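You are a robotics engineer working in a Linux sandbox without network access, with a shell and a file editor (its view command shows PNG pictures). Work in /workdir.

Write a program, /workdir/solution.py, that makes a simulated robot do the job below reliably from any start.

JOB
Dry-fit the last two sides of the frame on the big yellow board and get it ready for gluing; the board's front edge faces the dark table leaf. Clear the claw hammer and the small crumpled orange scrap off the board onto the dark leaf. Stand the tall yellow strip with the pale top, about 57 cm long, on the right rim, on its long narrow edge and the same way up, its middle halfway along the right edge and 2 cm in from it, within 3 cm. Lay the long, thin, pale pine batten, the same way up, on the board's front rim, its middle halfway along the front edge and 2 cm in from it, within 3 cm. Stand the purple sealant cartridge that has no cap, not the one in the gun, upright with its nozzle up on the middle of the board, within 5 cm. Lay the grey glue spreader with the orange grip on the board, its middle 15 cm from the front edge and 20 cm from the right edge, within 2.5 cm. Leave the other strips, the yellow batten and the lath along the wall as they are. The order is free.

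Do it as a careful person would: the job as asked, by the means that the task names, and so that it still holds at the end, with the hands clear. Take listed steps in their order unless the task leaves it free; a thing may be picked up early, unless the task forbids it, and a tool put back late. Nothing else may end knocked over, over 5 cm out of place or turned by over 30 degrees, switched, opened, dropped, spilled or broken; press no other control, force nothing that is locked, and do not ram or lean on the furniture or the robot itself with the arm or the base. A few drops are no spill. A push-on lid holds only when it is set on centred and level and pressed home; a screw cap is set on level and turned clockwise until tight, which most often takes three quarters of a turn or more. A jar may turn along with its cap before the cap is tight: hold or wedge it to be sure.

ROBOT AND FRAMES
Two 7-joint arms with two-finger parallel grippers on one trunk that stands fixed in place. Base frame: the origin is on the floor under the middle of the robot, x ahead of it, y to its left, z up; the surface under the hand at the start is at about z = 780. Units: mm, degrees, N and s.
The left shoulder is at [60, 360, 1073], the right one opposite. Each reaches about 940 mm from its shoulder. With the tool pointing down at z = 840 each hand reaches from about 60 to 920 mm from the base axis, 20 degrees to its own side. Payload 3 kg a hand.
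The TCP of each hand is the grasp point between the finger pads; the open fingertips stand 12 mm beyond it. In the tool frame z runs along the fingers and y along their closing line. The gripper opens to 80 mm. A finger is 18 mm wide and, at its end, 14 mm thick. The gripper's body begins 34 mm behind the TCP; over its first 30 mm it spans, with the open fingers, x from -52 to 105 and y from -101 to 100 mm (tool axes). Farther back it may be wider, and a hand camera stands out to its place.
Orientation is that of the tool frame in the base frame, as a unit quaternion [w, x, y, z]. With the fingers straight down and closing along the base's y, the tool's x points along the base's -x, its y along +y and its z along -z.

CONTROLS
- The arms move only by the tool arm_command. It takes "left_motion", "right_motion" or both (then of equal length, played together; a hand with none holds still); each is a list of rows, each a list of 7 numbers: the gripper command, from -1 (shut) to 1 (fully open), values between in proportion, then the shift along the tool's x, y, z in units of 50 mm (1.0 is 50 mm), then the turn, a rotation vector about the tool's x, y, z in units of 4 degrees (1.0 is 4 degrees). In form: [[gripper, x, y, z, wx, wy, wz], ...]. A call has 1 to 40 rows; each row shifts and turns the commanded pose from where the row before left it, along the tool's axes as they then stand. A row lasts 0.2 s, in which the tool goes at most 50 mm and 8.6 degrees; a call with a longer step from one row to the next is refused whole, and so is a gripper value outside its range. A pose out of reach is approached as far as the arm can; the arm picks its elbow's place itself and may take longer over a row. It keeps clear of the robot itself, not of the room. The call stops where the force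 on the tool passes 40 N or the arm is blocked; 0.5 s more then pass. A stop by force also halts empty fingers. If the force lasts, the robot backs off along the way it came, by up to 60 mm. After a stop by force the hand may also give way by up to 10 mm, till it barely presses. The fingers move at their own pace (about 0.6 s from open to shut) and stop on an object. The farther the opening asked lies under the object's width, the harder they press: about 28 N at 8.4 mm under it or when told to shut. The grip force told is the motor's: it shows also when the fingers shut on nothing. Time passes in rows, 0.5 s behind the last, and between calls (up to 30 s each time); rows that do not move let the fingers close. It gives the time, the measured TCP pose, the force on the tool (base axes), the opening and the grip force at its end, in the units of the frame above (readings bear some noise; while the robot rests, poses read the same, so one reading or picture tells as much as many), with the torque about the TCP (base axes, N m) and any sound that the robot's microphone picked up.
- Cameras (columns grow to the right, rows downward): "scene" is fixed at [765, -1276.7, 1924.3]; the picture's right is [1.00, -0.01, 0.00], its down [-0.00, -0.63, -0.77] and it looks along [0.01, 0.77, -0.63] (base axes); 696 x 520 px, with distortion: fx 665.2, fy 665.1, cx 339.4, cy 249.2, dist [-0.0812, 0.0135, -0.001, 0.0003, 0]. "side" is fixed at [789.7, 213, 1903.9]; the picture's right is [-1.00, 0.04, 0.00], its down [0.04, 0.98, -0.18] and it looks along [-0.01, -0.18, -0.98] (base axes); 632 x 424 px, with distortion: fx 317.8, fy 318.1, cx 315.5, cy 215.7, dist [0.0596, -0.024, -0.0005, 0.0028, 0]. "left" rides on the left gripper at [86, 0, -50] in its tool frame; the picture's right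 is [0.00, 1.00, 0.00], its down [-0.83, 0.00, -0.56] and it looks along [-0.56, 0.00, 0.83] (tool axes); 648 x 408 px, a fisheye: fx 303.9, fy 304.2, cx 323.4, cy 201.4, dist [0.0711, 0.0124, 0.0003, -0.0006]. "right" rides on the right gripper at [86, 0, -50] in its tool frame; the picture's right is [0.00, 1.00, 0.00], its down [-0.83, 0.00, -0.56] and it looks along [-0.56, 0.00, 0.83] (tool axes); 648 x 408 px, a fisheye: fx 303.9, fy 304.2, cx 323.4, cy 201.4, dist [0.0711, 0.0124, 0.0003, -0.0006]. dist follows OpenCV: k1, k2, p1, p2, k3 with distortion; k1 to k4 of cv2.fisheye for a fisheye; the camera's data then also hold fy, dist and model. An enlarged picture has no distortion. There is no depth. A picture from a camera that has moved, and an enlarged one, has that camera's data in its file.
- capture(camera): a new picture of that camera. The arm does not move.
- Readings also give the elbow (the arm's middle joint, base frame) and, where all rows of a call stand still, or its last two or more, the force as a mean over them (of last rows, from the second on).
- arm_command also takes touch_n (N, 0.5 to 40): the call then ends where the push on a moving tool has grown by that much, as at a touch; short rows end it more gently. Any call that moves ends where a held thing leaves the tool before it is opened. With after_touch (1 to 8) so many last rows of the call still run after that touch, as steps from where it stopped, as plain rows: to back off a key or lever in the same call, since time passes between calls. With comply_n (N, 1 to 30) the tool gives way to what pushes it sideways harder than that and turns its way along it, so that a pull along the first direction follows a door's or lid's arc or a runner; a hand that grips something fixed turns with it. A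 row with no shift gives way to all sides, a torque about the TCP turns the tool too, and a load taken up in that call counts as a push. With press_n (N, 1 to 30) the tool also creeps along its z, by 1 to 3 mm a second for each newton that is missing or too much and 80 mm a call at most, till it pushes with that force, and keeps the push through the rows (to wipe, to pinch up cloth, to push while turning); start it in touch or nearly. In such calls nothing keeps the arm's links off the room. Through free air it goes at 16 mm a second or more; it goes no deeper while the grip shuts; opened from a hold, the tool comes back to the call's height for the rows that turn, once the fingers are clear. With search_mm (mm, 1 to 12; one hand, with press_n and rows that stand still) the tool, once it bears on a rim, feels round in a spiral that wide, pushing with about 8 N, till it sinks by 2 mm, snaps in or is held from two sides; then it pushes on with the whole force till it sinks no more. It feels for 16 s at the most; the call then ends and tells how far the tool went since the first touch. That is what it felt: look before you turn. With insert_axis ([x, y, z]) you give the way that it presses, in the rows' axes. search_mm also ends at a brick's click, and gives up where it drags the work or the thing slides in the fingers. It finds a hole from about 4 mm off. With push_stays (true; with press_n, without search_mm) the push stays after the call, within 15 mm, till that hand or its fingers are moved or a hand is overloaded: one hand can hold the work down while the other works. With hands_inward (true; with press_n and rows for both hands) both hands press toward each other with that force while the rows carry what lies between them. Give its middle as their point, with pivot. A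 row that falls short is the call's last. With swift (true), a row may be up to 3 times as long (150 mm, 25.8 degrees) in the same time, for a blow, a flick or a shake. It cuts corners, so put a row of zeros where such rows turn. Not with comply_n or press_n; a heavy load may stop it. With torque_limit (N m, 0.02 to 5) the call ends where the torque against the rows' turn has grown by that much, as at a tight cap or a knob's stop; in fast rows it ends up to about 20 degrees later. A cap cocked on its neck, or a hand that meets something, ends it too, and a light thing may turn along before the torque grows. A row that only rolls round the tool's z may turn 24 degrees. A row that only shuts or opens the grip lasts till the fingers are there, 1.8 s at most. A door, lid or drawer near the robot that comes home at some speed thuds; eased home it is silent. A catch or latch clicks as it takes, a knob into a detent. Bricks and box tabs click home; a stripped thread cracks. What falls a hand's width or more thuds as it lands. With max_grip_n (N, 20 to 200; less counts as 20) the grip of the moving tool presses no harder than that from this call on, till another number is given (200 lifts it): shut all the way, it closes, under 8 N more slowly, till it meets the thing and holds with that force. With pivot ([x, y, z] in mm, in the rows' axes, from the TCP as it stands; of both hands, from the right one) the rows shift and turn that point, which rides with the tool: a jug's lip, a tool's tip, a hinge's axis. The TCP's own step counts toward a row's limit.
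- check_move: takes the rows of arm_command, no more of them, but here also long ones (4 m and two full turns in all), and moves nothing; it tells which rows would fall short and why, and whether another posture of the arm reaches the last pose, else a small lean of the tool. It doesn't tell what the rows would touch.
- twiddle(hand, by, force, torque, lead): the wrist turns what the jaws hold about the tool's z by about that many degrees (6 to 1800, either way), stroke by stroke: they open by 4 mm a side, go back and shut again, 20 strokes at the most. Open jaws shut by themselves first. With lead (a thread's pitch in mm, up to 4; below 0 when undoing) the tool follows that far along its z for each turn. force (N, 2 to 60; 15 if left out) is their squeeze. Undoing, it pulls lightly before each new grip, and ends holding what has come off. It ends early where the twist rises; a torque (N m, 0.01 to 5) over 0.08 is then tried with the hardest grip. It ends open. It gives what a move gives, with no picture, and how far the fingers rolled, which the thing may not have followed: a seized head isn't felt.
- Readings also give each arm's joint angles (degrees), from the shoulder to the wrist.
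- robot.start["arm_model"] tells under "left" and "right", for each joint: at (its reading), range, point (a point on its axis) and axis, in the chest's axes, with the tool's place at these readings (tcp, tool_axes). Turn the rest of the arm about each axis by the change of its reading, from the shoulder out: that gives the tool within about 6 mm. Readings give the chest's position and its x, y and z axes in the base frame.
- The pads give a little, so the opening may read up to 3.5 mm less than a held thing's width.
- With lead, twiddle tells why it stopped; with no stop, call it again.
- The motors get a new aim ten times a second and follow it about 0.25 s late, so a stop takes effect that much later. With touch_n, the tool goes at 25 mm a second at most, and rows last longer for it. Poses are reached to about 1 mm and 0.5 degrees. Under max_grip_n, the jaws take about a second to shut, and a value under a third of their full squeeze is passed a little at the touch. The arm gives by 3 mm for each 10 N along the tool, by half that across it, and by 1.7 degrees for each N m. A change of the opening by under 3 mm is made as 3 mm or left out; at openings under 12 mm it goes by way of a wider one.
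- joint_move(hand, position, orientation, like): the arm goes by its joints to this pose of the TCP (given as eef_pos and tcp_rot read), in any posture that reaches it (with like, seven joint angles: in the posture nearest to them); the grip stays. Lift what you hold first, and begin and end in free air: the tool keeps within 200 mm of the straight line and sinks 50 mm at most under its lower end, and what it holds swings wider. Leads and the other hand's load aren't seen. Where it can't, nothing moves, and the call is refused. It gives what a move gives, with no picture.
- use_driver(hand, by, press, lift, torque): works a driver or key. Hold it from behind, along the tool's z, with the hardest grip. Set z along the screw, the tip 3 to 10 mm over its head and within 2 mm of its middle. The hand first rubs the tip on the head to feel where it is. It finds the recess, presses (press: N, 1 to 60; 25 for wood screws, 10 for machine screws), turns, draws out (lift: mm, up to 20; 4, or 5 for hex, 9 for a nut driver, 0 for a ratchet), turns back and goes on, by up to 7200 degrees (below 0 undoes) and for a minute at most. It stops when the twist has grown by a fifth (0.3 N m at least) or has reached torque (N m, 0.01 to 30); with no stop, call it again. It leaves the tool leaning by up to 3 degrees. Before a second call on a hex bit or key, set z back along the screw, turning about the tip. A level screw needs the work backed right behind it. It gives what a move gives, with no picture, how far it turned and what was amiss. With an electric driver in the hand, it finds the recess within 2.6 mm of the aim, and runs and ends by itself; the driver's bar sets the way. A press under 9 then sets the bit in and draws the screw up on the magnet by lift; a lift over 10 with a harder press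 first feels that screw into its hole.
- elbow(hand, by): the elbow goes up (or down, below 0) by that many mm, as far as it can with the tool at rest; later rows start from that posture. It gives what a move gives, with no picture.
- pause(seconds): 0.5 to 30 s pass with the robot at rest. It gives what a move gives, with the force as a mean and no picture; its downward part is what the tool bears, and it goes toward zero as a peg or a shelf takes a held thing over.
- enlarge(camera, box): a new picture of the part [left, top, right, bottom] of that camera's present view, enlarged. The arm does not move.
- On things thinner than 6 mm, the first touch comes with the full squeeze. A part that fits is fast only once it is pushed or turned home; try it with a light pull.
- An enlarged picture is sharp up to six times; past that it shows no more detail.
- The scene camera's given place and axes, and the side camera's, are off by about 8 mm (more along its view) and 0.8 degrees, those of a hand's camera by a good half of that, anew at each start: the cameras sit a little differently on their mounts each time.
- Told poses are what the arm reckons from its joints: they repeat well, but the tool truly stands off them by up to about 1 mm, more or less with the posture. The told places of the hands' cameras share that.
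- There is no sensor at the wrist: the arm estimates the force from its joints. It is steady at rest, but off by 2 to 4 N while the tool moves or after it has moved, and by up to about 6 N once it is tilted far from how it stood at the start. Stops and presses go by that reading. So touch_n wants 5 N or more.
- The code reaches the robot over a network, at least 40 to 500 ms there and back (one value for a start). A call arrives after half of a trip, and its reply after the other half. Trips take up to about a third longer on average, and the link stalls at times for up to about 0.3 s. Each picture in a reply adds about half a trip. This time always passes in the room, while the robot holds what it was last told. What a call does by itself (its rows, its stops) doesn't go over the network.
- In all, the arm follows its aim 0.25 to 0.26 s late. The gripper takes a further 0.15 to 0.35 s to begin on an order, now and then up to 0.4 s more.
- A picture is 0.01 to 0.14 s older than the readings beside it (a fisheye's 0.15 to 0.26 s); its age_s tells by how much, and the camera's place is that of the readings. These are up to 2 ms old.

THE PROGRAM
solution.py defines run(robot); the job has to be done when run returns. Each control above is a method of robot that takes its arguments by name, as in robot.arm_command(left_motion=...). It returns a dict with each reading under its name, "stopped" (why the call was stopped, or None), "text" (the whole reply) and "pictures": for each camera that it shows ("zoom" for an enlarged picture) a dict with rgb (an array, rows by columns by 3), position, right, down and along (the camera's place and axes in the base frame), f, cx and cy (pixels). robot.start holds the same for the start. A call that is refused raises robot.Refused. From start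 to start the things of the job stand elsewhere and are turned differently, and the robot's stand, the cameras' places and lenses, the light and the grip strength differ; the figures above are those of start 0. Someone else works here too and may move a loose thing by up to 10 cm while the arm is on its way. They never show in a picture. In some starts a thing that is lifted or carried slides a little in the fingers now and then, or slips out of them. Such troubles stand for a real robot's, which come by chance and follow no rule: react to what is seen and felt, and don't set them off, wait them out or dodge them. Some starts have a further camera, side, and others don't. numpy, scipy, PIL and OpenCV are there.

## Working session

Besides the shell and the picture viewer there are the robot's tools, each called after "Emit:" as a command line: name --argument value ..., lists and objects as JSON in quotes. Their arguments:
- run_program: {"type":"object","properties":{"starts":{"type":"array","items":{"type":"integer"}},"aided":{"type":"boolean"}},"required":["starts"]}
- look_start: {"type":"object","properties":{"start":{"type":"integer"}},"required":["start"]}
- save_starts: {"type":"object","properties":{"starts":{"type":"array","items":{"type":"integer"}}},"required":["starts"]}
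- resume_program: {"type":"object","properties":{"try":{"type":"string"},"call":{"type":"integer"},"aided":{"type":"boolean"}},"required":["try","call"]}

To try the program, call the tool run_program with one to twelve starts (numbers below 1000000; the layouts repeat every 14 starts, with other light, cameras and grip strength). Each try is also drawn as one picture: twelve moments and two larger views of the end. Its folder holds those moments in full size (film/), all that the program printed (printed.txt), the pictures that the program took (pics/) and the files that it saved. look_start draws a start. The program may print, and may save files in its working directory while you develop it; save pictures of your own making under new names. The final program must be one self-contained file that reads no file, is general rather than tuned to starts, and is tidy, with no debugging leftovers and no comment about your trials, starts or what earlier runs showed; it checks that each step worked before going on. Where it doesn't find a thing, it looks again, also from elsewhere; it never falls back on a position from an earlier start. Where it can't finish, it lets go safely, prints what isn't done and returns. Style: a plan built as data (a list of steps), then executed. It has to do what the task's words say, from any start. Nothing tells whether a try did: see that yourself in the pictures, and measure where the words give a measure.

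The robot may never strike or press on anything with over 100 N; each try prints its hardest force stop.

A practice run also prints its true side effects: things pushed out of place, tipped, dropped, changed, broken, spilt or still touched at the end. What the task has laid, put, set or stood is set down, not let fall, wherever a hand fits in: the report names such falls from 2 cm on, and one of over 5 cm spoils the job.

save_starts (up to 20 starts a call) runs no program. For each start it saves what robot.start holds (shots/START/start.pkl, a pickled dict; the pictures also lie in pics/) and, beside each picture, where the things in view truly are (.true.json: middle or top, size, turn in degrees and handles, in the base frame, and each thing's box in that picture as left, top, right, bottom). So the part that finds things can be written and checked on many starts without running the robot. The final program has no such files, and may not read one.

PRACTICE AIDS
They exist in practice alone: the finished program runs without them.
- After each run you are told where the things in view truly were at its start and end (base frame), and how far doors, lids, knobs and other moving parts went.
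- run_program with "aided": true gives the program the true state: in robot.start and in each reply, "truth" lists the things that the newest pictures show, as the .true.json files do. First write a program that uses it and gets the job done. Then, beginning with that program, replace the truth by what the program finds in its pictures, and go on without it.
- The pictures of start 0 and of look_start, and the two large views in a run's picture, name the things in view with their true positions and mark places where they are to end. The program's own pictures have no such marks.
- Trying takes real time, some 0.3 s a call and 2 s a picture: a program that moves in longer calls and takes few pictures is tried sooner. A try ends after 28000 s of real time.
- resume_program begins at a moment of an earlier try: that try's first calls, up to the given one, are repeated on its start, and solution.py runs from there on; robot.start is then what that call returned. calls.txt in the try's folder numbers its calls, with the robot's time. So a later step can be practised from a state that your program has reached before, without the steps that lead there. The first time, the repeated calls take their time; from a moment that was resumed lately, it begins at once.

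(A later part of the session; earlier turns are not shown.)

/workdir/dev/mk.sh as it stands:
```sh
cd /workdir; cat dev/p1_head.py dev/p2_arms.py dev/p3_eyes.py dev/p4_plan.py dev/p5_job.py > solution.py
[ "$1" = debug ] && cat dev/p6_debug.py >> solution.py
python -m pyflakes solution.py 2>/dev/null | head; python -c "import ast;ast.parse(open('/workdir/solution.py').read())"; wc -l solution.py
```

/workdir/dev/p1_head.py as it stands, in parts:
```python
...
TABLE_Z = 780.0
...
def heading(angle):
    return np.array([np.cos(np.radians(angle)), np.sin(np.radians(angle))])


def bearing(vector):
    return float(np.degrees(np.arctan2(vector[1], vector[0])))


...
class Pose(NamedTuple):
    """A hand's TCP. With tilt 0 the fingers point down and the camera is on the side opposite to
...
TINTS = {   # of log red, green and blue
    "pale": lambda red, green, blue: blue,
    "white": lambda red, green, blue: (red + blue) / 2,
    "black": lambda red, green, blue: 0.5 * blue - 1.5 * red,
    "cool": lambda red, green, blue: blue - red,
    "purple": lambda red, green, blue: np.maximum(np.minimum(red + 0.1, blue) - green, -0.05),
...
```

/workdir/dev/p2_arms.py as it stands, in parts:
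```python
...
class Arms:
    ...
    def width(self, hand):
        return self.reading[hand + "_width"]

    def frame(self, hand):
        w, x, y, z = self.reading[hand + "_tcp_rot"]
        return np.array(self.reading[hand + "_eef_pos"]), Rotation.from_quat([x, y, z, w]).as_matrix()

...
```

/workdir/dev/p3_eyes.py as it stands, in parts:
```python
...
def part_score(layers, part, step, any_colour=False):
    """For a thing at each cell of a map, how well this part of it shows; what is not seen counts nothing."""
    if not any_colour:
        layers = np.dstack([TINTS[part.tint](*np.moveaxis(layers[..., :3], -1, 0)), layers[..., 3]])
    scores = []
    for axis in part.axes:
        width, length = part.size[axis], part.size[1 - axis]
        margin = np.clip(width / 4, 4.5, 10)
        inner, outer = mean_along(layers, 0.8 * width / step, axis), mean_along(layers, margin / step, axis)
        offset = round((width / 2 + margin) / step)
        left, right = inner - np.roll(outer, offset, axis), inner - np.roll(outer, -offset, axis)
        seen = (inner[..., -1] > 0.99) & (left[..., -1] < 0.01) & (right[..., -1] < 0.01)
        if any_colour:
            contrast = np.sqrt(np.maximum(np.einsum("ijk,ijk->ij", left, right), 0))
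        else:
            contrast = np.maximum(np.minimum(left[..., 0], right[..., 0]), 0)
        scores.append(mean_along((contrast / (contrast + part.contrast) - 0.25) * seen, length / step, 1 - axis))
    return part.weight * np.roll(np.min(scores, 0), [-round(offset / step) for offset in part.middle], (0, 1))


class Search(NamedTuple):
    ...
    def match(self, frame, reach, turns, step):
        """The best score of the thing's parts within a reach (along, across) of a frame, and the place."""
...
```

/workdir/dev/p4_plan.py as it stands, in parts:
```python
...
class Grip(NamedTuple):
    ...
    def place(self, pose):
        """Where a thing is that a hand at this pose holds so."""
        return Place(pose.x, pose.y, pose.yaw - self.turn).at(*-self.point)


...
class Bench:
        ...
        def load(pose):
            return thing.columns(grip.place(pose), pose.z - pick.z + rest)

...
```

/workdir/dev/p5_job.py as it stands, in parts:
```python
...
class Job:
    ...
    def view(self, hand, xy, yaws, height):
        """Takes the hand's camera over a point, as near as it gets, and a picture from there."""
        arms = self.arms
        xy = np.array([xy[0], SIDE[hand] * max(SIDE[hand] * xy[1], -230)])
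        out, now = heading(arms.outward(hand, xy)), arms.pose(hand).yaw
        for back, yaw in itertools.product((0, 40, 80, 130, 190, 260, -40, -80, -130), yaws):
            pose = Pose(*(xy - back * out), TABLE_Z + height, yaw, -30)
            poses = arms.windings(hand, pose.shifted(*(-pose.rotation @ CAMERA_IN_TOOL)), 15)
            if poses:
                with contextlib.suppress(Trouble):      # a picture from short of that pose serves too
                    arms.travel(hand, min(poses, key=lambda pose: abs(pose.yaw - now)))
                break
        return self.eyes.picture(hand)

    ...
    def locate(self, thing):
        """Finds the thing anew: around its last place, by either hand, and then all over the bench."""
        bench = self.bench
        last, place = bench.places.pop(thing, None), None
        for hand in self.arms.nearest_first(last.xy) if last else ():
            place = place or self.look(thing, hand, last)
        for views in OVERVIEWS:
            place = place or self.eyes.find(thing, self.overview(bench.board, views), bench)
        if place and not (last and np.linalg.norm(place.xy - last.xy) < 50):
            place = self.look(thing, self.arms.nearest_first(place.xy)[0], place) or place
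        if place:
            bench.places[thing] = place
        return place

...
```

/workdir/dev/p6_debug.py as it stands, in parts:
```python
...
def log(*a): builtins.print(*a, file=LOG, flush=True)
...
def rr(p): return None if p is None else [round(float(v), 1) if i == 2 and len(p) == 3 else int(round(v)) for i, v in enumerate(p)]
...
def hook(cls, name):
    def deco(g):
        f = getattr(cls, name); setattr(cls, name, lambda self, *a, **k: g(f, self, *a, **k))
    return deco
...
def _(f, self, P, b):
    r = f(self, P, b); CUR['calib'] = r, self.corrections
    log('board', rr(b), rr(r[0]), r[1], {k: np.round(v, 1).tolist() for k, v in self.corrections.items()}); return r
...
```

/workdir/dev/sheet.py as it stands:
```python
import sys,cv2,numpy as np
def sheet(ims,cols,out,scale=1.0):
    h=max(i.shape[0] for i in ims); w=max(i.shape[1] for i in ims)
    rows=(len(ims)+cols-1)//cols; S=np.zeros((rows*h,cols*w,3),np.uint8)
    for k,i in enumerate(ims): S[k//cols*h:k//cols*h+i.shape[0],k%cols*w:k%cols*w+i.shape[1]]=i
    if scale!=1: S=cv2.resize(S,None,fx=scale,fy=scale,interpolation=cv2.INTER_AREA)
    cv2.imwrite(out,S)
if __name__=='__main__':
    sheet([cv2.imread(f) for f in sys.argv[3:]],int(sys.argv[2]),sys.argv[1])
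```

```bash
cd /workdir && sed -i "s/CUR\['calib'\] = r, self.corrections/CUR['calib'] = tuple(r[0]), r[1], self.corrections/" dev/p6_debug.py && cat runs/012_start100/log.txt | cut -c1-200; sed -n '/lay the batten/,/lay the spreader/p' runs/012_start101/log.txt | head -30 | cut -c1-200
```

```text
board [816, 264, 0.0] [825, 259, -0.4] -314.5 {'left': [2.2, -4.4, -8.2, 0.0, -0.1, 0.2], 'right': [1.5, 1.1, -10.7, 0.3, 0.2, 0.4]}
  find strip [2, 3, 4, 5] l 0.93 [23, 48, 176.2] 
  find batten [2, 3, 4, 5] l 1.04 [32, -218, 22.8] 
  find hammer [2, 3, 4, 5] l 1.27 [-84, -94, -129.1] 
  find cartridge [2, 3, 4, 5] l 0.68 [34, -436, 174.9] 
  find spreader [2, 3, 4, 5] l 1.73 [-342, -476, -91.7] 
  find scrap [2, 3, 4, 5] l 1.18 [68, 0, -153.7] 
clear the hammer onto the leaf 34.2
  find hammer [6] l 0.33 [-88, -91, -129.1] off [0, -5, 0.0]
  still hammer 7 0.51 [4, 0, -1.0] 
  carry 0.9 right [680, 102, 799, 51, 0] 3 20 [383, 335, 795, 90, 0]
    picked dz -0.2 w 23.8 23.9
    put dz -0.1 w 23.8
  find hammer [8] l 0.34 [-453, 162, -90.0] off [-1, -10, 0.0]
take the cartridge away from the right rim 108.0
  find cartridge [9] r 0.40 [33, -435, 176.0] off [1, -1, 1.1]
  still cartridge 10 0.34 [-18, -2, 0.5] 
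  carry 0 right [770, -168, 807, -4, 0] 2 3 [685, -163, 807, -4, 0]
    picked dz 0.2 w 45.2 23.6
    put dz 0.1 w 45.2
  find cartridge [11] r 0.44 [-51, -428, 175.2] off [0, -1, -0.8]
  still cartridge 12 0.39 [7, 3, 0.0] 
  carry 1.4 right [741, -168, 807, 175, 0] 4 24 [694, 101, 811, 180, 0]
    picked dz 0.3 w 45.5 23.9
    put dz 0.2 w 45.5
  find cartridge [13] r 0.54 [-100, -158, -180.0] off [0, -1, 0.0]
  still cartridge 14 0.37 [-1, -3, 0.0] 
  carry 1.4 right [694, 105, 811, 0, 0] 2 20 [381, 73, 807, 90, 0]
    picked dz 0.2 w 45.2 24.3
    put dz 7.7 w 45.2
  find cartridge [15] l 0.53 [-440, -157, -89.0] off [-2, 3, 1.0]
stand the strip on the right rim 232.2
  find strip [16] l 0.40 [26, 47, 175.6] off [-3, 1, -0.6]
  still strip 17 0.26 [-1, -3, 0.0] 
  carry 1.8 left [841, 310, 812, -5, 0] 2 20 [715, 57, 812, 24, 0]
    picked dz 0.4 w 13.0 24.0
    put dz -5.5 w 13.0
  find strip [18] l 0.39 [-100, -204, -156.5] off [2, 4, -0.5]
  still strip 19 0.31 [-12, 0, -0.5] 
  carry 2.1 right [723, 57, 812, 203, -10] 2 32 [822, -117, 812, 180, -10]
    picked dz -0.2 w 13.0 23.8
    put dz 0.0 w 13.0
  find strip [20] r 0.40 [2, -376, 179.8] off [-2, 0, -0.2]
clear the scrap onto the leaf 310.3
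  find scrap [21] l 0.55 [67, 3, 24.3] off [0, -3, -2.0]
  find scrap [22] l 0.61 [72, 3, -163.7] off [5, -2, -8.0]
  carry 5.2 left [897, 262, 800, -156, -25] 2 20 [385, 693, 796, -90, -25]
    picked dz 0.0 w 1.8 21.1
    put dz -0.6 w 1.8
  find scrap [23] l 0.44 [-439, 427, -89.3] off [-3, -4, 0.7]
lay the batten on the front rim 359.4
  find batten [24] l 0.54 [36, -217, 22.6] off [3, -1, -0.2]
  still batten 25 0.27 [0, 3, 0.0] 
  carry 7.2 left [821, 30, 800, -158, -24] 2 20 [585, 221, 800, -90, -24]
    picked dz -0.1 w 14.8 24.0
    t=390 left [745, 95, 819, -136, -24] w 14.8 0.0 [3.2, -2.5, -0.1] stopped in row 7 (left hand): the held thing left the tool; the commanded pose is now the measured one []
!! Trying again to lay the batten on the front rim: the left hand did not arrive (stopped in row 7 (left hand): the held thing left the tool; the commanded pose is now the measured one).
  find batten [26] l 0.15 [-15, -161, -145.9] off [9, -42, -10.1]
  still batten 27 0.42 [0, -2, 0.0] 
  carry 2.0 left [792, 89, 798, 34, 0] 2 20 [585, 241, 798, 90, 0]
    picked dz 0.2 w 14.5 24.1
    t=414 left [720, 143, 818, 53, 0] w 14.5 0.0 [2.3, -1.8, 0.1] stopped in row 6 (left hand): the held thing left the tool; the commanded pose is now the measured one []
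!! Trying again to lay the batten on the front rim: the left hand did not arrive (stopped in row 6 (left hand): the held thing left the tool; the commanded pose is now the measured one).
  find batten [28] l 0.20 [-71, -146, 43.6] off [24, 44, -10.1]
  still batten 29 0.44 [28, 0, 0.0] 
  carry 0.9 left [753, 114, 798, 43, 0] 2 20 [586, 261, 798, 90, 0]
    picked dz -0.6 w 14.5 24.2
    put dz -0.7 w 14.5
  find batten [30] l 0.62 [-240, 22, 90.0] off [22, 0, 0.0]
  still batten 31 0.43 [-23, 12, 0.5] 
  carry 0.4 left [574, 283, 798, -90, 0] 2 20 [586, 261, 798, -90, 0]
    picked dz -0.7 w 14.5 23.8
    put dz -0.7 w 14.5
  find batten [32] l 0.61 [-239, 0, 89.6] off [0, -1, -0.4]
lay the spreader on the board 476.8
  find spreader [33] r 0.58 [-342, -480, -90.0] off [4, 0, 1.7]
  find spreader [34] l 0.59 [-340, -477, -91.7] off [-3, 2, -1.7]
  carry 1.1 left [506, -216, 796, -90, 0] 3 36 [724, 39, 800, -150, 0]
    picked dz 0.2 w 21.2 24.2
    put dz 0.4 w 21.2
  find spreader [35] l 0.51 [-111, -207, -151.7] off [3, 6, -1.7]
clear the hammer onto the leaf 521.5
  find hammer [36] l 0.32 [-453, 161, -90.6] off [1, 0, -0.6]
stand the strip on the right rim 528.0
  find strip [37] l 0.36 [5, -378, 179.8] off [-3, 2, 0.0]
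clear the scrap onto the leaf 532.9
  find scrap [38] l 0.40 [-442, 426, 90.0] off [1, -4, -0.7]
lay the batten on the front rim 541.3
  find batten [39] l 0.62 [-238, -1, 89.6] off [-1, -1, 0.0]
lay the spreader on the board 552.2
  find spreader [40] l 0.53 [-112, -208, -151.7] off [1, 0, 0.0]
stand the cartridge on the middle of the board 556.5
  find cartridge [41] l 0.53 [-439, -160, -89.0] off [3, 1, 0.0]
  still cartridge 42 0.50 [5, 3, -1.0] 
  carry 0.9 left [388, 72, 807, -89, 0] 8 36 [823, 262, 924, -52, 90]
    picked dz -0.7 w 45.5 24.1
    put dz 2.9 w 45.2
  standing 43 True
!! Done: clear the hammer onto the leaf.
!! Done: take the cartridge away from the right rim.
!! Done: stand the strip on the right rim.
!! Done: clear the scrap onto the leaf.
!! Done: lay the batten on the front rim.
!! Done: lay the spreader on the board.
!! Done: stand the cartridge on the middle of the board.
lay the batten on the front rim 266.3
  find batten [22] l 0.36 [39, -214, 22.2] off [9, 0, -0.4]
  still batten 23 0.31 [0, 2, 1.0] 
  carry 4.3 right [756, -27, 798, 22, 0] 2 20 [535, 150, 798, 90, 0]
    picked dz -0.1 w 14.7 23.7
    t=292 right [671, 46, 818, 48, 0] w 14.7 0.0 [-0.8, 0.5, -2.9] stopped in row 8 (right hand): the held thing left the tool; the commanded pose is now the measured one []
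!! Trying again to lay the batten on the front rim: the right hand did not arrive (stopped in row 8 (right hand): the held thing left the tool; the commanded pose is now the measured one).
  find batten [24] r 0.52 [-24, -152, -141.8] off [1, -51, -10.1]
  find batten [25] r 0.59 [-24, -153, -141.4] off [0, 1, 0.4]
  still batten 26 0.35 [-3, 2, -1.0] 
  carry 0.9 left [751, 55, 798, -142, 0] 2 20 [535, 210, 798, -90, 0]
    picked dz -0.2 w 14.7 23.5
    put dz -0.9 w 14.7
  find batten [27] l 0.59 [-238, 4, -90.4] off [-4, 2, -0.4]
lay the spreader on the board 333.6
lay the batten on the front rim 395.6
  find batten [34] l 0.63 [-238, 4, -90.4] off [0, 0, 0.0]
lay the spreader on the board 399.9
!! Done: lay the batten on the front rim.
!! Done: lay the spreader on the board.
```

```bash
cd /workdir/runs/012_start100 && ls pics | tr '\n' ' ' | cut -c1-900; grep -n capture calls.txt | sed -n '25,33p'
```

```text
000_left.json 000_left.png 000_right.json 000_right.png 000_scene.json 000_scene.png 000_side.json 000_side.png 001_scene.json 001_scene.png 002_side.json 002_side.png 006_left.json 006_left.png 010_left.json 010_left.png 014_right.json 014_right.png 018_right.json 018_right.png 023_left.json 023_left.png 029_right.json 029_right.png 045_left.json 045_left.png 051_right.json 051_right.png 055_right.json 055_right.png 068_right.json 068_right.png 073_right.json 073_right.png 090_right.json 090_right.png 093_right.json 093_right.png 109_left.json 109_left.png 111_left.json 111_left.png 114_left.json 114_left.png 127_left.json 127_left.png 132_right.json 132_right.png 146_right.json 146_right.png 149_left.json 149_left.png 154_left.json 154_left.png 167_left.json 167_left.png 171_left.json 171_left.png 175_left.json 175_left.png 185_left.json 185_left.png 188_left.json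 188_left.png 198_left
138:138 369.3 s capture
142:142 381.1 s capture
151:151 398.6 s capture
154:154 404.2 s capture
163:163 422.2 s capture
166:166 427.8 s capture
177:177 450.3 s capture
180:180 456.0 s capture
191:191 477.1 s capture
```

```bash
cd /workdir/runs/012_start100/pics && python /workdir/dev/sheet.py /tmp/a.png 2 185_left.png 198_left.png $(ls *.png | sed -n '35,36p'); ls *.png | sed -n '29,38p' | tr '\n' ' '
```

```text
171_left.png 175_left.png 185_left.png 188_left.png 198_left.png 201_left.png 213_left.png 216_left.png 228_left.png 232_right.png 
```

View /tmp/a.png

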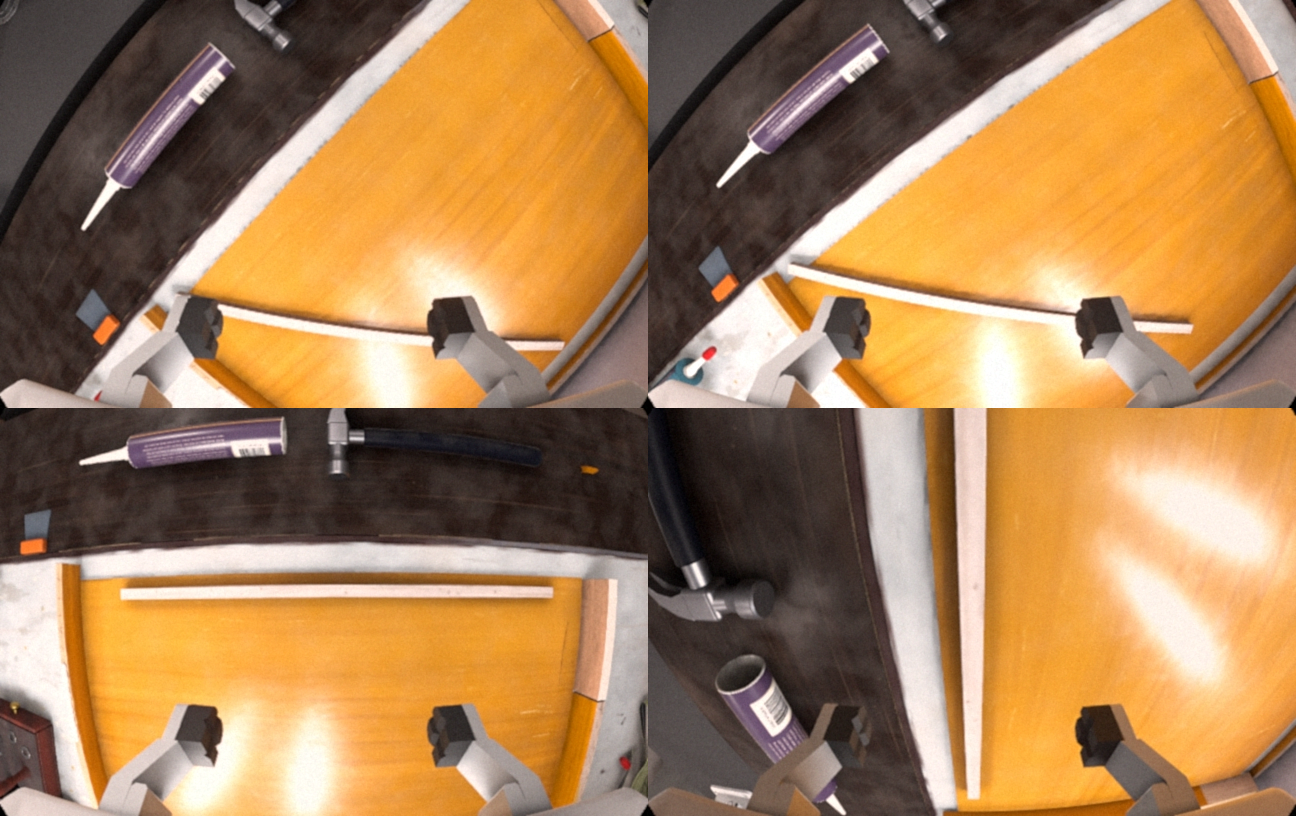

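```bash
cd /workdir/dev && python - <<'E'
s=open('p3_eyes.py').read()
s=s.replace('''    if not any_colour:
        layers = np.dstack([TINTS[part.tint](*np.moveaxis(layers[..., :3], -1, 0)), layers[..., 3]])
''','''    tinted = TINTS[part.tint](*np.moveaxis(layers[..., :3], -1, 0))
    layers = np.dstack([tinted, layers if any_colour else layers[..., 3]])
''')
s=s.replace('''        if any_colour:
            contrast = np.sqrt(np.maximum(np.einsum("ijk,ijk->ij", left, right), 0))
        else:
            contrast = np.maximum(np.minimum(left[..., 0], right[..., 0]), 0)
''','''        contrast = np.maximum(np.minimum(left[..., 0], right[..., 0]), 0)
        if any_colour:      # in glare a pale bar may be the darker one
            ridge = np.einsum("ijk,ijk->ij", left[..., 1:4], right[..., 1:4])
            contrast = np.maximum(contrast, np.sqrt(np.clip(ridge, 0, part.contrast ** 2)))
''')
open('p3_eyes.py','w').write(s)
s=open('p5_job.py').read()
s=s.replace('''            pose = Pose(*(xy - back * out), TABLE_Z + height, yaw, -30)
''','''            tilt = -30 + max(bearing((height, back * out @ heading(yaw))), -10)
            pose = Pose(*(xy - back * out), TABLE_Z + height, yaw, tilt)
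''')
s=s.replace("np.linalg.norm(place.xy - last.xy) < 50","np.linalg.norm(place.xy - last.xy) < 30")
open('p5_job.py','w').write(s)
E
sh mk.sh debug
cat > /workdir/dev/sum.sh <<'E'
# condensed log: troubles, moved things, low scores, odd puts
for d in "$@"; do echo "== $d"; awk '/^!! Done/{next} /^!!|MOVED|UNCONF|t=|standing|None/{print; next} /find/{ n=split($0,a,"] "); split(a[2],b," "); if (b[2]+0<0.27) {print; next}; if (match($0,/off \[.*\]/)) { split(substr($0,RSTART+5,RLENGTH-6),o,", "); if (o[1]^2+o[2]^2>196 || o[3]^2>144) print } } /put dz/{ if ($3^2>36) print }' /workdir/runs/$d/log.txt | cut -c1-${W:-150}; done
E
```

```text
1260 solution.py
```

Emit:
run_program --starts '[102,103,104,105]'

```text
start 102: the program ran to its end; ended at 469 s after 207 calls; force stops 1, the hardest at 40 N; side effects: none; picture: runs/013_start102/film.png
truly, at the start (base frame, mm): claw hammer middle [683.0, 67.0, 798.0], turned -129.0 degrees; dark table leaf top [329.0, 200.0, 780.0], turned -90.0 degrees; creased film scrap middle [845.0, 160.0, 789.0], its own corners [[825.0, 173.0, 784.0], [838.0, 137.0, 784.0], [865.0, 147.0, 784.0], [852.0, 183.0, 784.0]], 82% lying open; yellow frame strip middle [799.0, 208.0, 810.0], turned 176.0 degrees; right rim strip on the yellow board top [772.0, -218.0, 784.0], turned -90.0 degrees; thin pine batten middle [809.0, -53.0, 797.0], turned -157.0 degrees; front rim on the yellow board top [533.0, 160.0, 784.0], turned -90.0 degrees; sealant cartridge middle [755.0, -273.0, 803.0], turned -94.0 degrees; yellow board top [773.0, 160.0, 784.0], turned -90.0 degrees; plastic glue spreader middle [454.0, -293.0, 787.0], turned 128.0 degrees; yellow board middle [773.0, 160.0, 782.0], turned -90.0 degrees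; washer middle [775.0, -385.0, 827.0], turned -90.0 degrees; washer middle [799.0, -355.0, 827.0], turned -90.0 degrees; red nozzle cap middle [516.0, -424.0, 808.0], turned -180.0 degrees; nut middle [785.0, -430.0, 830.0], turned -70.0 degrees; desk stand drawer middle [800.0, -402.0, 798.0], slid to 0.0 (shut 0.0, open 100.0)
truly, at the end (base frame, mm): claw hammer middle [329.0, 426.0, 794.0], turned -91.0 degrees; dark table leaf top [329.0, 200.0, 780.0], turned -90.0 degrees; creased film scrap middle [320.0, 700.0, 784.0], its own corners [[305.0, 679.0, 780.0], [331.0, 691.0, 781.0], [334.0, 712.0, 783.0], [297.0, 705.0, 784.0]], 63% lying open; yellow frame strip middle [774.0, -218.0, 804.0], turned 180.0 degrees; right rim strip on the yellow board top [772.0, -218.0, 784.0], turned -90.0 degrees; thin pine batten middle [535.0, 161.0, 791.0], turned -90.0 degrees; front rim on the yellow board top [533.0, 160.0, 784.0], turned -90.0 degrees; sealant cartridge middle [775.0, 158.0, 941.0], turned 44.0 degrees; yellow board top [773.0, 160.0, 784.0], turned -90.0 degrees; plastic glue spreader middle [662.0, -41.0, 791.0], turned 119.0 degrees; caulking gun middle [467.0, -668.0, 802.0], turned 90.0 degrees; loaded sealant cartridge middle [517.0, -576.0, 808.0], turned -180.0 degrees; gun trigger middle [451.0, -750.0, 800.0], turned to -0.0 degrees (shut 0.0, open 26.0); gun push rod middle [517.0, -800.0, 809.0], slid to 0.0 (shut -40.0, open 150.0); gun release tab middle [532.0, -808.0, 811.0], turned to -0.0 degrees (shut 0.0, open 18.0); short chipboard strip middle [603.0, 573.0, 808.0], turned 180.0 degrees
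truly, parts that move: desk stand drawer slides from 0 (shut) to 100 (open) mm: 0 at the start, 0 to 0 on the way, 0 at the end; gun trigger turns from 0 (shut) to 26 (open) degrees: -0 at the start, -0 to -0 on the way, -0 at the end; gun push rod slides from -40 (shut) to 150 (open) mm: 0 at the start, 0 to 0 on the way, 0 at the end; gun release tab turns from 0 (shut) to 18 (open) degrees: -0 at the start, -0 to -0 on the way, -0 at the end; left clip handle turns from 0 (shut) to 142 (open) degrees: 0 at the start, 0 to 0 on the way, 0 at the end; right clip handle turns from 0 (shut) to 142 (open) degrees: 0 at the start, 0 to 0 on the way, 0 at the end; first started nail slides from 0 (shut) to 21 (open) mm: 0 at the start, 0 to 0 on the way, 0 at the end; second started nail slides from 0 (shut) to 21 (open) mm: 0 at the start, 0 to 0 on the way, 0 at the end
Trying again to stand the strip on the right rim: something is under the strip.

start 103: the program ran to its end; ended at 456 s after 185 calls; force stops 0; side effects: none; picture: runs/013_start103/film.png
truly, at the start (base frame, mm): claw hammer middle [733.0, 117.0, 798.0], turned -129.0 degrees; dark table leaf top [379.0, 250.0, 780.0], turned -90.0 degrees; creased film scrap middle [895.0, 210.0, 789.0], its own corners [[875.0, 223.0, 784.0], [889.0, 187.0, 784.0], [915.0, 197.0, 784.0], [902.0, 233.0, 784.0]], 82% lying open; yellow frame strip middle [849.0, 258.0, 810.0], turned 176.0 degrees; right rim strip on the yellow board top [822.0, -168.0, 784.0], turned -90.0 degrees; thin pine batten middle [859.0, -3.0, 797.0], turned -157.0 degrees; front rim on the yellow board top [583.0, 210.0, 784.0], turned -90.0 degrees; sealant cartridge middle [805.0, -223.0, 803.0],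 turned -94.0 degrees; yellow board top [823.0, 210.0, 784.0], turned -90.0 degrees; plastic glue spreader middle [457.0, -128.0, 787.0], turned 80.0 degrees; red nozzle cap middle [566.0, -374.0, 808.0], turned -180.0 degrees; washer middle [825.0, -335.0, 827.0], turned -90.0 degrees; washer middle [849.0, -305.0, 827.0], turned -90.0 degrees; nut middle [835.0, -380.0, 830.0], turned -70.0 degrees; desk stand drawer middle [850.0, -352.0, 798.0], slid to 0.0 (shut 0.0, open 100.0); wing nut middle [868.0, -396.0, 836.0], turned -30.0 degrees
truly, at the end (base frame, mm): claw hammer middle [376.0, 421.0, 794.0], turned -90.0 degrees; dark table leaf top [379.0, 250.0, 780.0], turned -90.0 degrees; creased film scrap middle [381.0, 690.0, 786.0], its own corners [[377.0, 675.0, 780.0], [385.0, 677.0, 781.0], [383.0, 705.0, 780.0], [377.0, 703.0, 780.0]], 16% lying open; yellow frame strip middle [820.0, -166.0, 804.0], turned 180.0 degrees; right rim strip on the yellow board top [822.0, -168.0, 784.0], turned -90.0 degrees; thin pine batten middle [584.0, 212.0, 791.0], turned -90.0 degrees; front rim on the yellow board top [583.0, 210.0, 784.0], turned -90.0 degrees; sealant cartridge middle [823.0, 209.0, 941.0], turned 49.0 degrees; yellow board top [823.0, 210.0, 784.0], turned -90.0 degrees; plastic glue spreader middle [712.0, 14.0, 791.0], turned 90.0 degrees; gun trigger middle [501.0, -700.0, 800.0], turned to -0.0 degrees (shut 0.0, open 26.0); caulking gun middle [517.0, -618.0, 802.0], turned 90.0 degrees; loaded sealant cartridge middle [567.0, -526.0, 808.0], turned -180.0 degrees; gun push rod middle [567.0, -750.0, 809.0], slid to 0.0 (shut -40.0, open 150.0); gun release tab middle [582.0, -758.0, 811.0], turned to -0.0 degrees (shut 0.0, open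 18.0); short chipboard strip middle [653.0, 623.0, 808.0], turned 180.0 degrees
truly, parts that move: desk stand drawer slides from 0 (shut) to 100 (open) mm: 0 at the start, 0 to 0 on the way, 0 at the end; gun trigger turns from 0 (shut) to 26 (open) degrees: -0 at the start, -0 to -0 on the way, -0 at the end; gun release tab turns from 0 (shut) to 18 (open) degrees: -0 at the start, -0 to -0 on the way, -0 at the end; left clip handle turns from 0 (shut) to 142 (open) degrees: 0 at the start, 0 to 0 on the way, 0 at the end; right clip handle turns from 0 (shut) to 142 (open) degrees: 0 at the start, 0 to 0 on the way, 0 at the end; gun push rod slides from -40 (shut) to 150 (open) mm: 0 at the start, 0 to 0 on the way, 0 at the end

start 104: the program ran to its end; ended at 444 s after 184 calls; force stops 0; side effects: none; picture: runs/013_start104/film.png
truly, at the start (base frame, mm): claw hammer middle [733.0, 167.0, 798.0], turned -129.0 degrees; dark table leaf top [378.0, 300.0, 780.0], turned -90.0 degrees; creased film scrap middle [895.0, 260.0, 789.0], its own corners [[875.0, 273.0, 784.0], [888.0, 237.0, 784.0], [915.0, 247.0, 784.0], [902.0, 283.0, 784.0]], 82% lying open; yellow frame strip middle [849.0, 308.0, 810.0], turned 176.0 degrees; right rim strip on the yellow board top [822.0, -118.0, 784.0], turned -90.0 degrees; thin pine batten middle [859.0, 47.0, 797.0], turned -157.0 degrees; front rim on the yellow board top [583.0, 261.0, 784.0], turned -90.0 degrees; sealant cartridge middle [805.0, -173.0, 803.0], turned -94.0 degrees; yellow board top [822.0, 261.0, 784.0], turned -90.0 degrees; plastic glue spreader middle [482.0, -96.0, 787.0], turned 88.0 degrees; red nozzle cap middle [566.0, -324.0, 808.0], turned -180.0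 degrees; short chipboard strip middle [653.0, 673.0, 808.0], turned 180.0 degrees; yellow board middle [822.0, 261.0, 782.0], turned -90.0 degrees; washer middle [825.0, -285.0, 827.0], turned -90.0 degrees; washer middle [849.0, -255.0, 827.0], turned -90.0 degrees; nut middle [835.0, -330.0, 830.0], turned -70.0 degrees
truly, at the end (base frame, mm): claw hammer middle [375.0, 419.0, 794.0], turned -90.0 degrees; dark table leaf top [378.0, 300.0, 780.0], turned -90.0 degrees; creased film scrap middle [379.0, 689.0, 786.0], its own corners [[375.0, 674.0, 780.0], [384.0, 676.0, 781.0], [382.0, 704.0, 781.0], [374.0, 702.0, 781.0]], 23% lying open; yellow frame strip middle [821.0, -115.0, 804.0], turned -179.0 degrees; right rim strip on the yellow board top [823.0, -118.0, 784.0], turned -90.0 degrees; thin pine batten middle [583.0, 262.0, 791.0], turned -90.0 degrees; front rim on the yellow board top [583.0, 260.0, 784.0], turned -90.0 degrees; sealant cartridge middle [823.0, 262.0, 941.0], turned 52.0 degrees; yellow board top [823.0, 261.0, 784.0], turned -90.0 degrees; plastic glue spreader middle [712.0, 55.0, 791.0], turned 90.0 degrees; gun trigger middle [501.0, -650.0, 800.0], turned to -0.0 degrees (shut 0.0, open 26.0); caulking gun middle [517.0, -568.0, 802.0], turned 90.0 degrees; gun push rod middle [567.0, -700.0, 809.0], slid to 0.0 (shut -40.0, open 150.0); gun release tab middle [582.0, -707.0, 811.0], turned to -0.0 degrees (shut 0.0, open 18.0); loaded sealant cartridge middle [567.0, -475.0, 808.0], turned -180.0 degrees; short chipboard strip middle [653.0, 673.0, 808.0], turned 180.0 degrees
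truly, parts that move: gun trigger turns from 0 (shut) to 26 (open) degrees: -0 at the start, -0 to -0 on the way, -0 at the end; gun push rod slides from -40 (shut) to 150 (open) mm: 0 at the start, 0 to 0 on the way, 0 at the end; gun release tab turns from 0 (shut) to 18 (open) degrees: -0 at the start, -0 to -0 on the way, -0 at the end; desk stand drawer slides from 0 (shut) to 100 (open) mm: 0 at the start, 0 to 0 on the way, 0 at the end; left clip handle turns from 0 (shut) to 142 (open) degrees: 0 at the start, 0 to 0 on the way, 0 at the end; right clip handle turns from 0 (shut) to 142 (open) degrees: 0 at the start, 0 to 0 on the way, 0 at the end

start 105: the program ran to its end; ended at 542 s after 232 calls; force stops 0; side effects: none; picture: runs/013_start105/film.png
truly, at the start (base frame, mm): claw hammer middle [783.0, 167.0, 798.0], turned -129.0 degrees; dark table leaf top [429.0, 300.0, 780.0], turned -90.0 degrees; creased film scrap middle [945.0, 260.0, 789.0], its own corners [[925.0, 273.0, 784.0], [938.0, 237.0, 784.0], [965.0, 247.0, 784.0], [952.0, 283.0, 784.0]], 82% lying open; yellow frame strip middle [899.0, 308.0, 810.0], turned 176.0 degrees; right rim strip on the yellow board top [872.0, -118.0, 784.0], turned -90.0 degrees; thin pine batten middle [909.0, 47.0, 797.0], turned -157.0 degrees; front rim on the yellow board top [633.0, 261.0, 784.0], turned -90.0 degrees; sealant cartridge middle [855.0, -173.0, 803.0], turned -94.0 degrees; yellow board top [872.0, 261.0, 784.0], turned -90.0 degrees; plastic glue spreader middle [493.0, -313.0, 787.0], turned 67.0 degrees; red nozzle cap middle [616.0, -324.0, 808.0], turned -180.0 degrees; washer middle [875.0, -285.0, 827.0], turned -90.0 degrees; washer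 middle [899.0, -255.0, 827.0], turned -90.0 degrees; nut middle [885.0, -330.0, 830.0], turned -70.0 degrees; desk stand drawer middle [900.0, -302.0, 798.0], slid to 0.0 (shut 0.0, open 100.0); wing nut middle [918.0, -346.0, 836.0], turned -30.0 degrees
truly, at the end (base frame, mm): claw hammer middle [465.0, 424.0, 794.0], turned -90.0 degrees; dark table leaf top [429.0, 300.0, 780.0], turned -90.0 degrees; creased film scrap middle [430.0, 693.0, 786.0], its own corners [[430.0, 677.0, 780.0], [436.0, 682.0, 781.0], [430.0, 709.0, 780.0], [424.0, 705.0, 780.0]], 20% lying open; yellow frame strip middle [871.0, -116.0, 804.0], turned 180.0 degrees; right rim strip on the yellow board top [873.0, -118.0, 784.0], turned -90.0 degrees; thin pine batten middle [633.0, 259.0, 791.0], turned -90.0 degrees; front rim on the yellow board top [633.0, 260.0, 784.0], turned -90.0 degrees; sealant cartridge middle [874.0, 261.0, 941.0], turned 53.0 degrees; yellow board top [873.0, 260.0, 784.0], turned -90.0 degrees; plastic glue spreader middle [760.0, 60.0, 791.0], turned 60.0 degrees; gun trigger middle [551.0, -650.0, 800.0], turned to -0.0 degrees (shut 0.0, open 26.0); caulking gun middle [567.0, -568.0, 802.0], turned 90.0 degrees; gun push rod middle [617.0, -700.0, 809.0], slid to 0.0 (shut -40.0, open 150.0); gun release tab middle [632.0, -707.0, 811.0], turned to -0.0 degrees (shut 0.0, open 18.0); loaded sealant cartridge middle [617.0, -475.0, 808.0], turned -180.0 degrees; short chipboard strip middle [703.0, 673.0, 808.0], turned 180.0 degrees
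truly, parts that move: desk stand drawer slides from 0 (shut) to 100 (open) mm: 0 at the start, 0 to 0 on the way, 0 at the end; gun push rod slides from -40 (shut) to 150 (open) mm: 0 at the start, 0 to 0 on the way, 0 at the end; gun release tab turns from 0 (shut) to 18 (open) degrees: -0 at the start, -0 to -0 on the way, -0 at the end; gun trigger turns from 0 (shut) to 26 (open) degrees: -0 at the start, -0 to -0 on the way, -0 at the end; left clip handle turns from 0 (shut) to 142 (open) degrees: 0 at the start, 0 to 0 on the way, 0 at the end; right clip handle turns from 0 (shut) to 142 (open) degrees: 0 at the start, 0 to 0 on the way, 0 at the end; first started nail slides from 0 (shut) to 21 (open) mm: 0 at the start, 0 to 0 on the way, 0 at the end
Trying again to lay the batten on the front rim: the left hand did not arrive (stopped in row 12 (left hand): the held thing left the tool; the commanded pose is now the measured one).
Trying again to lay the batten on the front rim: the left hand did not arrive (stopped in row 6 (left hand): the held thing left the tool; the commanded pose is now the measured one).
Trying again to lay the batten on the front rim: the left hand did not arrive (stopped in row 6 (left hand): the held thing left the tool; the commanded pose is now the measured one).
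```

```bash
cd /workdir && W=190 sh dev/sum.sh 013_start102 013_start103 013_start104 013_start105; sed -n '/stand the strip/,/clear the scrap/p' runs/013_start102/log.txt | head -32 | cut -c1-170
```

```text
== 013_start102
    put dz 19.5 w 12.5
    put dz 18.5 w 12.3
!! Trying again to stand the strip on the right rim: something is under the strip.
  find scrap [21] l 0.28 [94, 16, 44.0] off [-31, -1, 15.8]
  find scrap [22] l 0.18 [94, 18, -139.8] off [1, 2, -3.8]
  find scrap [23] l 0.18 [105, 59, 169.3] off [-35, -25, -50.9]
  MOVED
  find scrap [24] l 0.18 [100, 13, 32.0] off [-2, 7, -8.2]
  find scrap [25] l 0.22 [105, 58, -21.9] off [28, 35, -53.9]
  MOVED
    t=284 left [875, 172, 800, -148, -25] w 60.0 1.5 [2.6, 0.7, -0.5] stopped in row 3 (left hand): the held thing left the tool; the commanded pose is now the measured one []
  find scrap [26] l 0.81 [-458, 537, -46.5] off [13, 10, 13.5]
    t=337 right [535, 121, 795, 90, 0] w 14.6 14.6 [0.2, 0.4, 1.3] stopped in row 1 (right hand): the force on the tool passed its limit at 40 N (the readings are from after the stop); the c
  standing 40 True
== 013_start103
  find hammer [8] l 0.21 [-455, 210, -89.4] off [0, -12, 0.6]
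  standing 35 True
== 013_start104
  standing 35 True
== 013_start105
    put dz -7.0 w 12.8
  find scrap [21] l 0.44 [-442, 432, -81.6] off [2, -2, -21.6]
    t=333 left [695, 89, 819, -115, -12] w 14.5 0.0 [1.6, -3.1, 0.5] stopped in row 12 (left hand): the held thing left the tool; the commanded pose is now the measured one []
!! Trying again to lay the batten on the front rim: the left hand did not arrive (stopped in row 12 (left hand): the held thing left the tool; the commanded pose is now the measured one).
  find batten [24] l 0.43 [-81, -87, -125.4] off [-3, -52, -10.1]
    t=355 left [720, 214, 818, -109, 0] w 14.5 0.0 [1.9, -2.3, 0.7] stopped in row 6 (left hand): the held thing left the tool; the commanded pose is now the measured one []
!! Trying again to lay the batten on the front rim: the left hand did not arrive (stopped in row 6 (left hand): the held thing left the tool; the commanded pose is now the measured one).
  find batten [27] l 0.59 [-113, -71, 61.7] off [9, 46, -9.2]
    t=385 left [675, 238, 818, 81, 0] w 14.5 0.0 [3.2, -3.9, -0.5] stopped in row 6 (left hand): the held thing left the tool; the commanded pose is now the measured one []
!! Trying again to lay the batten on the front rim: the left hand did not arrive (stopped in row 6 (left hand): the held thing left the tool; the commanded pose is now the measured one).
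  find batten [30] l 0.58 [-155, -49, -109.1] off [-18, -47, -10.1]
  standing 44 True
stand the strip on the right rim 157.2
  find strip [14] l 0.32 [27, 48, 175.5] off [-6, 1, -0.9]
  still strip 15 0.22 [-26, -3, 0.0] 
  carry 0.6 left [802, 210, 812, -5, 0] 2 20 [674, 21, 812, 12, 0]
    picked dz 0.2 w 12.9 22.1
    put dz 19.5 w 12.5
    put dz 18.5 w 12.3
!! Trying again to stand the strip on the right rim: something is under the strip.
  find strip [16] l 0.32 [32, 46, 175.1] off [-5, 1, -0.4]
  still strip 17 0.22 [-6, -4, 0.0] 
  carry 0.6 left [807, 209, 812, -5, 0] 2 20 [674, 21, 812, 12, 0]
    picked dz 0.1 w 12.9 22.3
    put dz 0.1 w 12.9
  find strip [18] l 0.37 [-107, -142, -168.4] off [7, 2, -0.4]
  still strip 19 0.18 [-1, -3, 0.0] 
  carry 0.5 right [666, 20, 812, 11, 0] 2 32 [772, -218, 812, 0, 0]
    picked dz 0.6 w 12.9 21.8
    put dz 0.4 w 12.9
  find strip [20] r 0.39 [2, -378, 179.8] off [-2, 2, -0.2]
clear the scrap onto the leaf 253.5
stand the strip on the right rim 404.2
  find strip [34] r 0.37 [2, -377, 179.7] off [0, -1, -0.1]
clear the scrap onto the leaf 414.1
!! Done: stand the strip on the right rim.
!! Done: clear the scrap onto the leaf.
```

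```bash
cd /workdir/dev && cat > pv.py <<'E'
import sys,pickle,numpy as np,cv2
sys.path.insert(0,'/workdir/dev'); from sheet import sheet
P=pickle.load(open('/workdir/runs/%s/seen.pkl'%sys.argv[1],'rb'))[0]; ims=[]
for i in map(int,sys.argv[3:]):
    im=np.ascontiguousarray(P[i]['rgb'][...,::-1]); cv2.putText(im,str(i),(5,20),0,.7,(0,255,0),2); ims.append(im)
sheet(ims,2 if len(ims)<=4 else 3,'/tmp/a.png',float(sys.argv[2]))
E
python pv.py 013_start102 0.8 15 16 21 22 23 26
```

```text
(no output)
```

View /tmp/a.png

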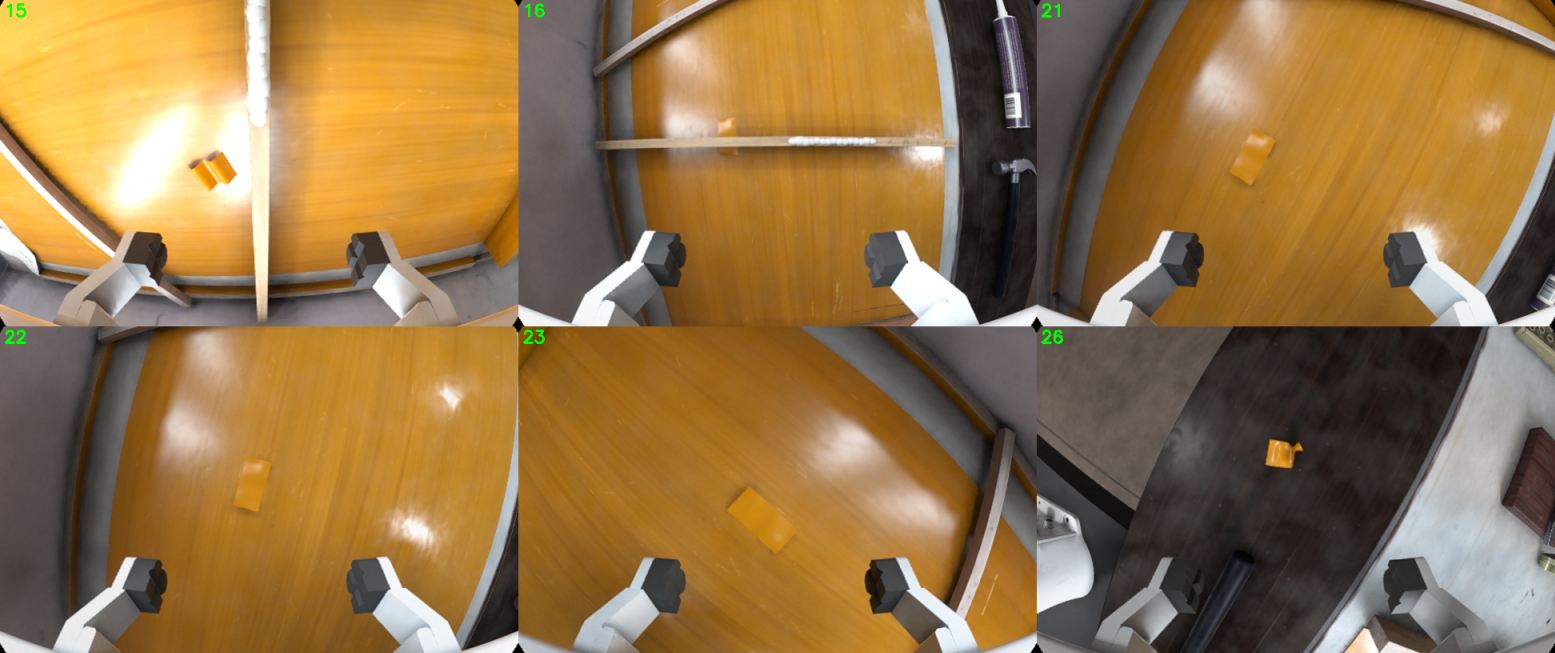

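```bash
cd /workdir/dev && cat >> p6_debug.py <<'E'
NAMES = {'hammer': 'claw hammer', 'scrap': 'creased film scrap', 'strip': 'yellow frame strip', 'batten': 'thin pine batten', 'cartridge': 'sealant cartridge', 'spreader': 'plastic glue spreader'}
LASTP = {}
@hook(Job, 'pick_up')
def _(f, self, thing, hand, pick):
    CUR['held'] = thing; CUR['rel'] = None; return f(self, thing, hand, pick)
@hook(Arms, '_command')
def _(f, self, hand, rows, **k):
    r = f(self, hand, rows, **k); R = self.reading
    for t in R.get('truth', []):
        if 'centre' not in t or t['name'] not in NAMES.values(): continue
        if self.opening[hand] == 0 and t['name'] == NAMES[CUR['held'].name]:
            p, rot = self.frame(hand); rel = (np.array(t['centre']) - p) @ rot
            if CUR['rel'] is not None and np.abs(rel - CUR['rel']).max() > 2:
                log('    t=%.0f SLID' % R['time_s'], rr(rel - CUR['rel']), 'tilt', t.get('tilt'), 'z', t['centre'][2], 'w', self.width(hand), len(rows))
            CUR['rel'] = rel
        elif t['name'] in LASTP and np.abs(np.subtract(t['centre'], LASTP[t['name']])).max() > 4:
            log('    t=%.0f SHIFTED' % R['time_s'], t['name'], np.subtract(t['centre'], LASTP[t['name']]).tolist(), t.get('yaw'), t.get('tilt'))
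        LASTP[t['name']] = t['centre']
    return r
E
sh mk.sh debug
```

```text
1279 solution.py
```

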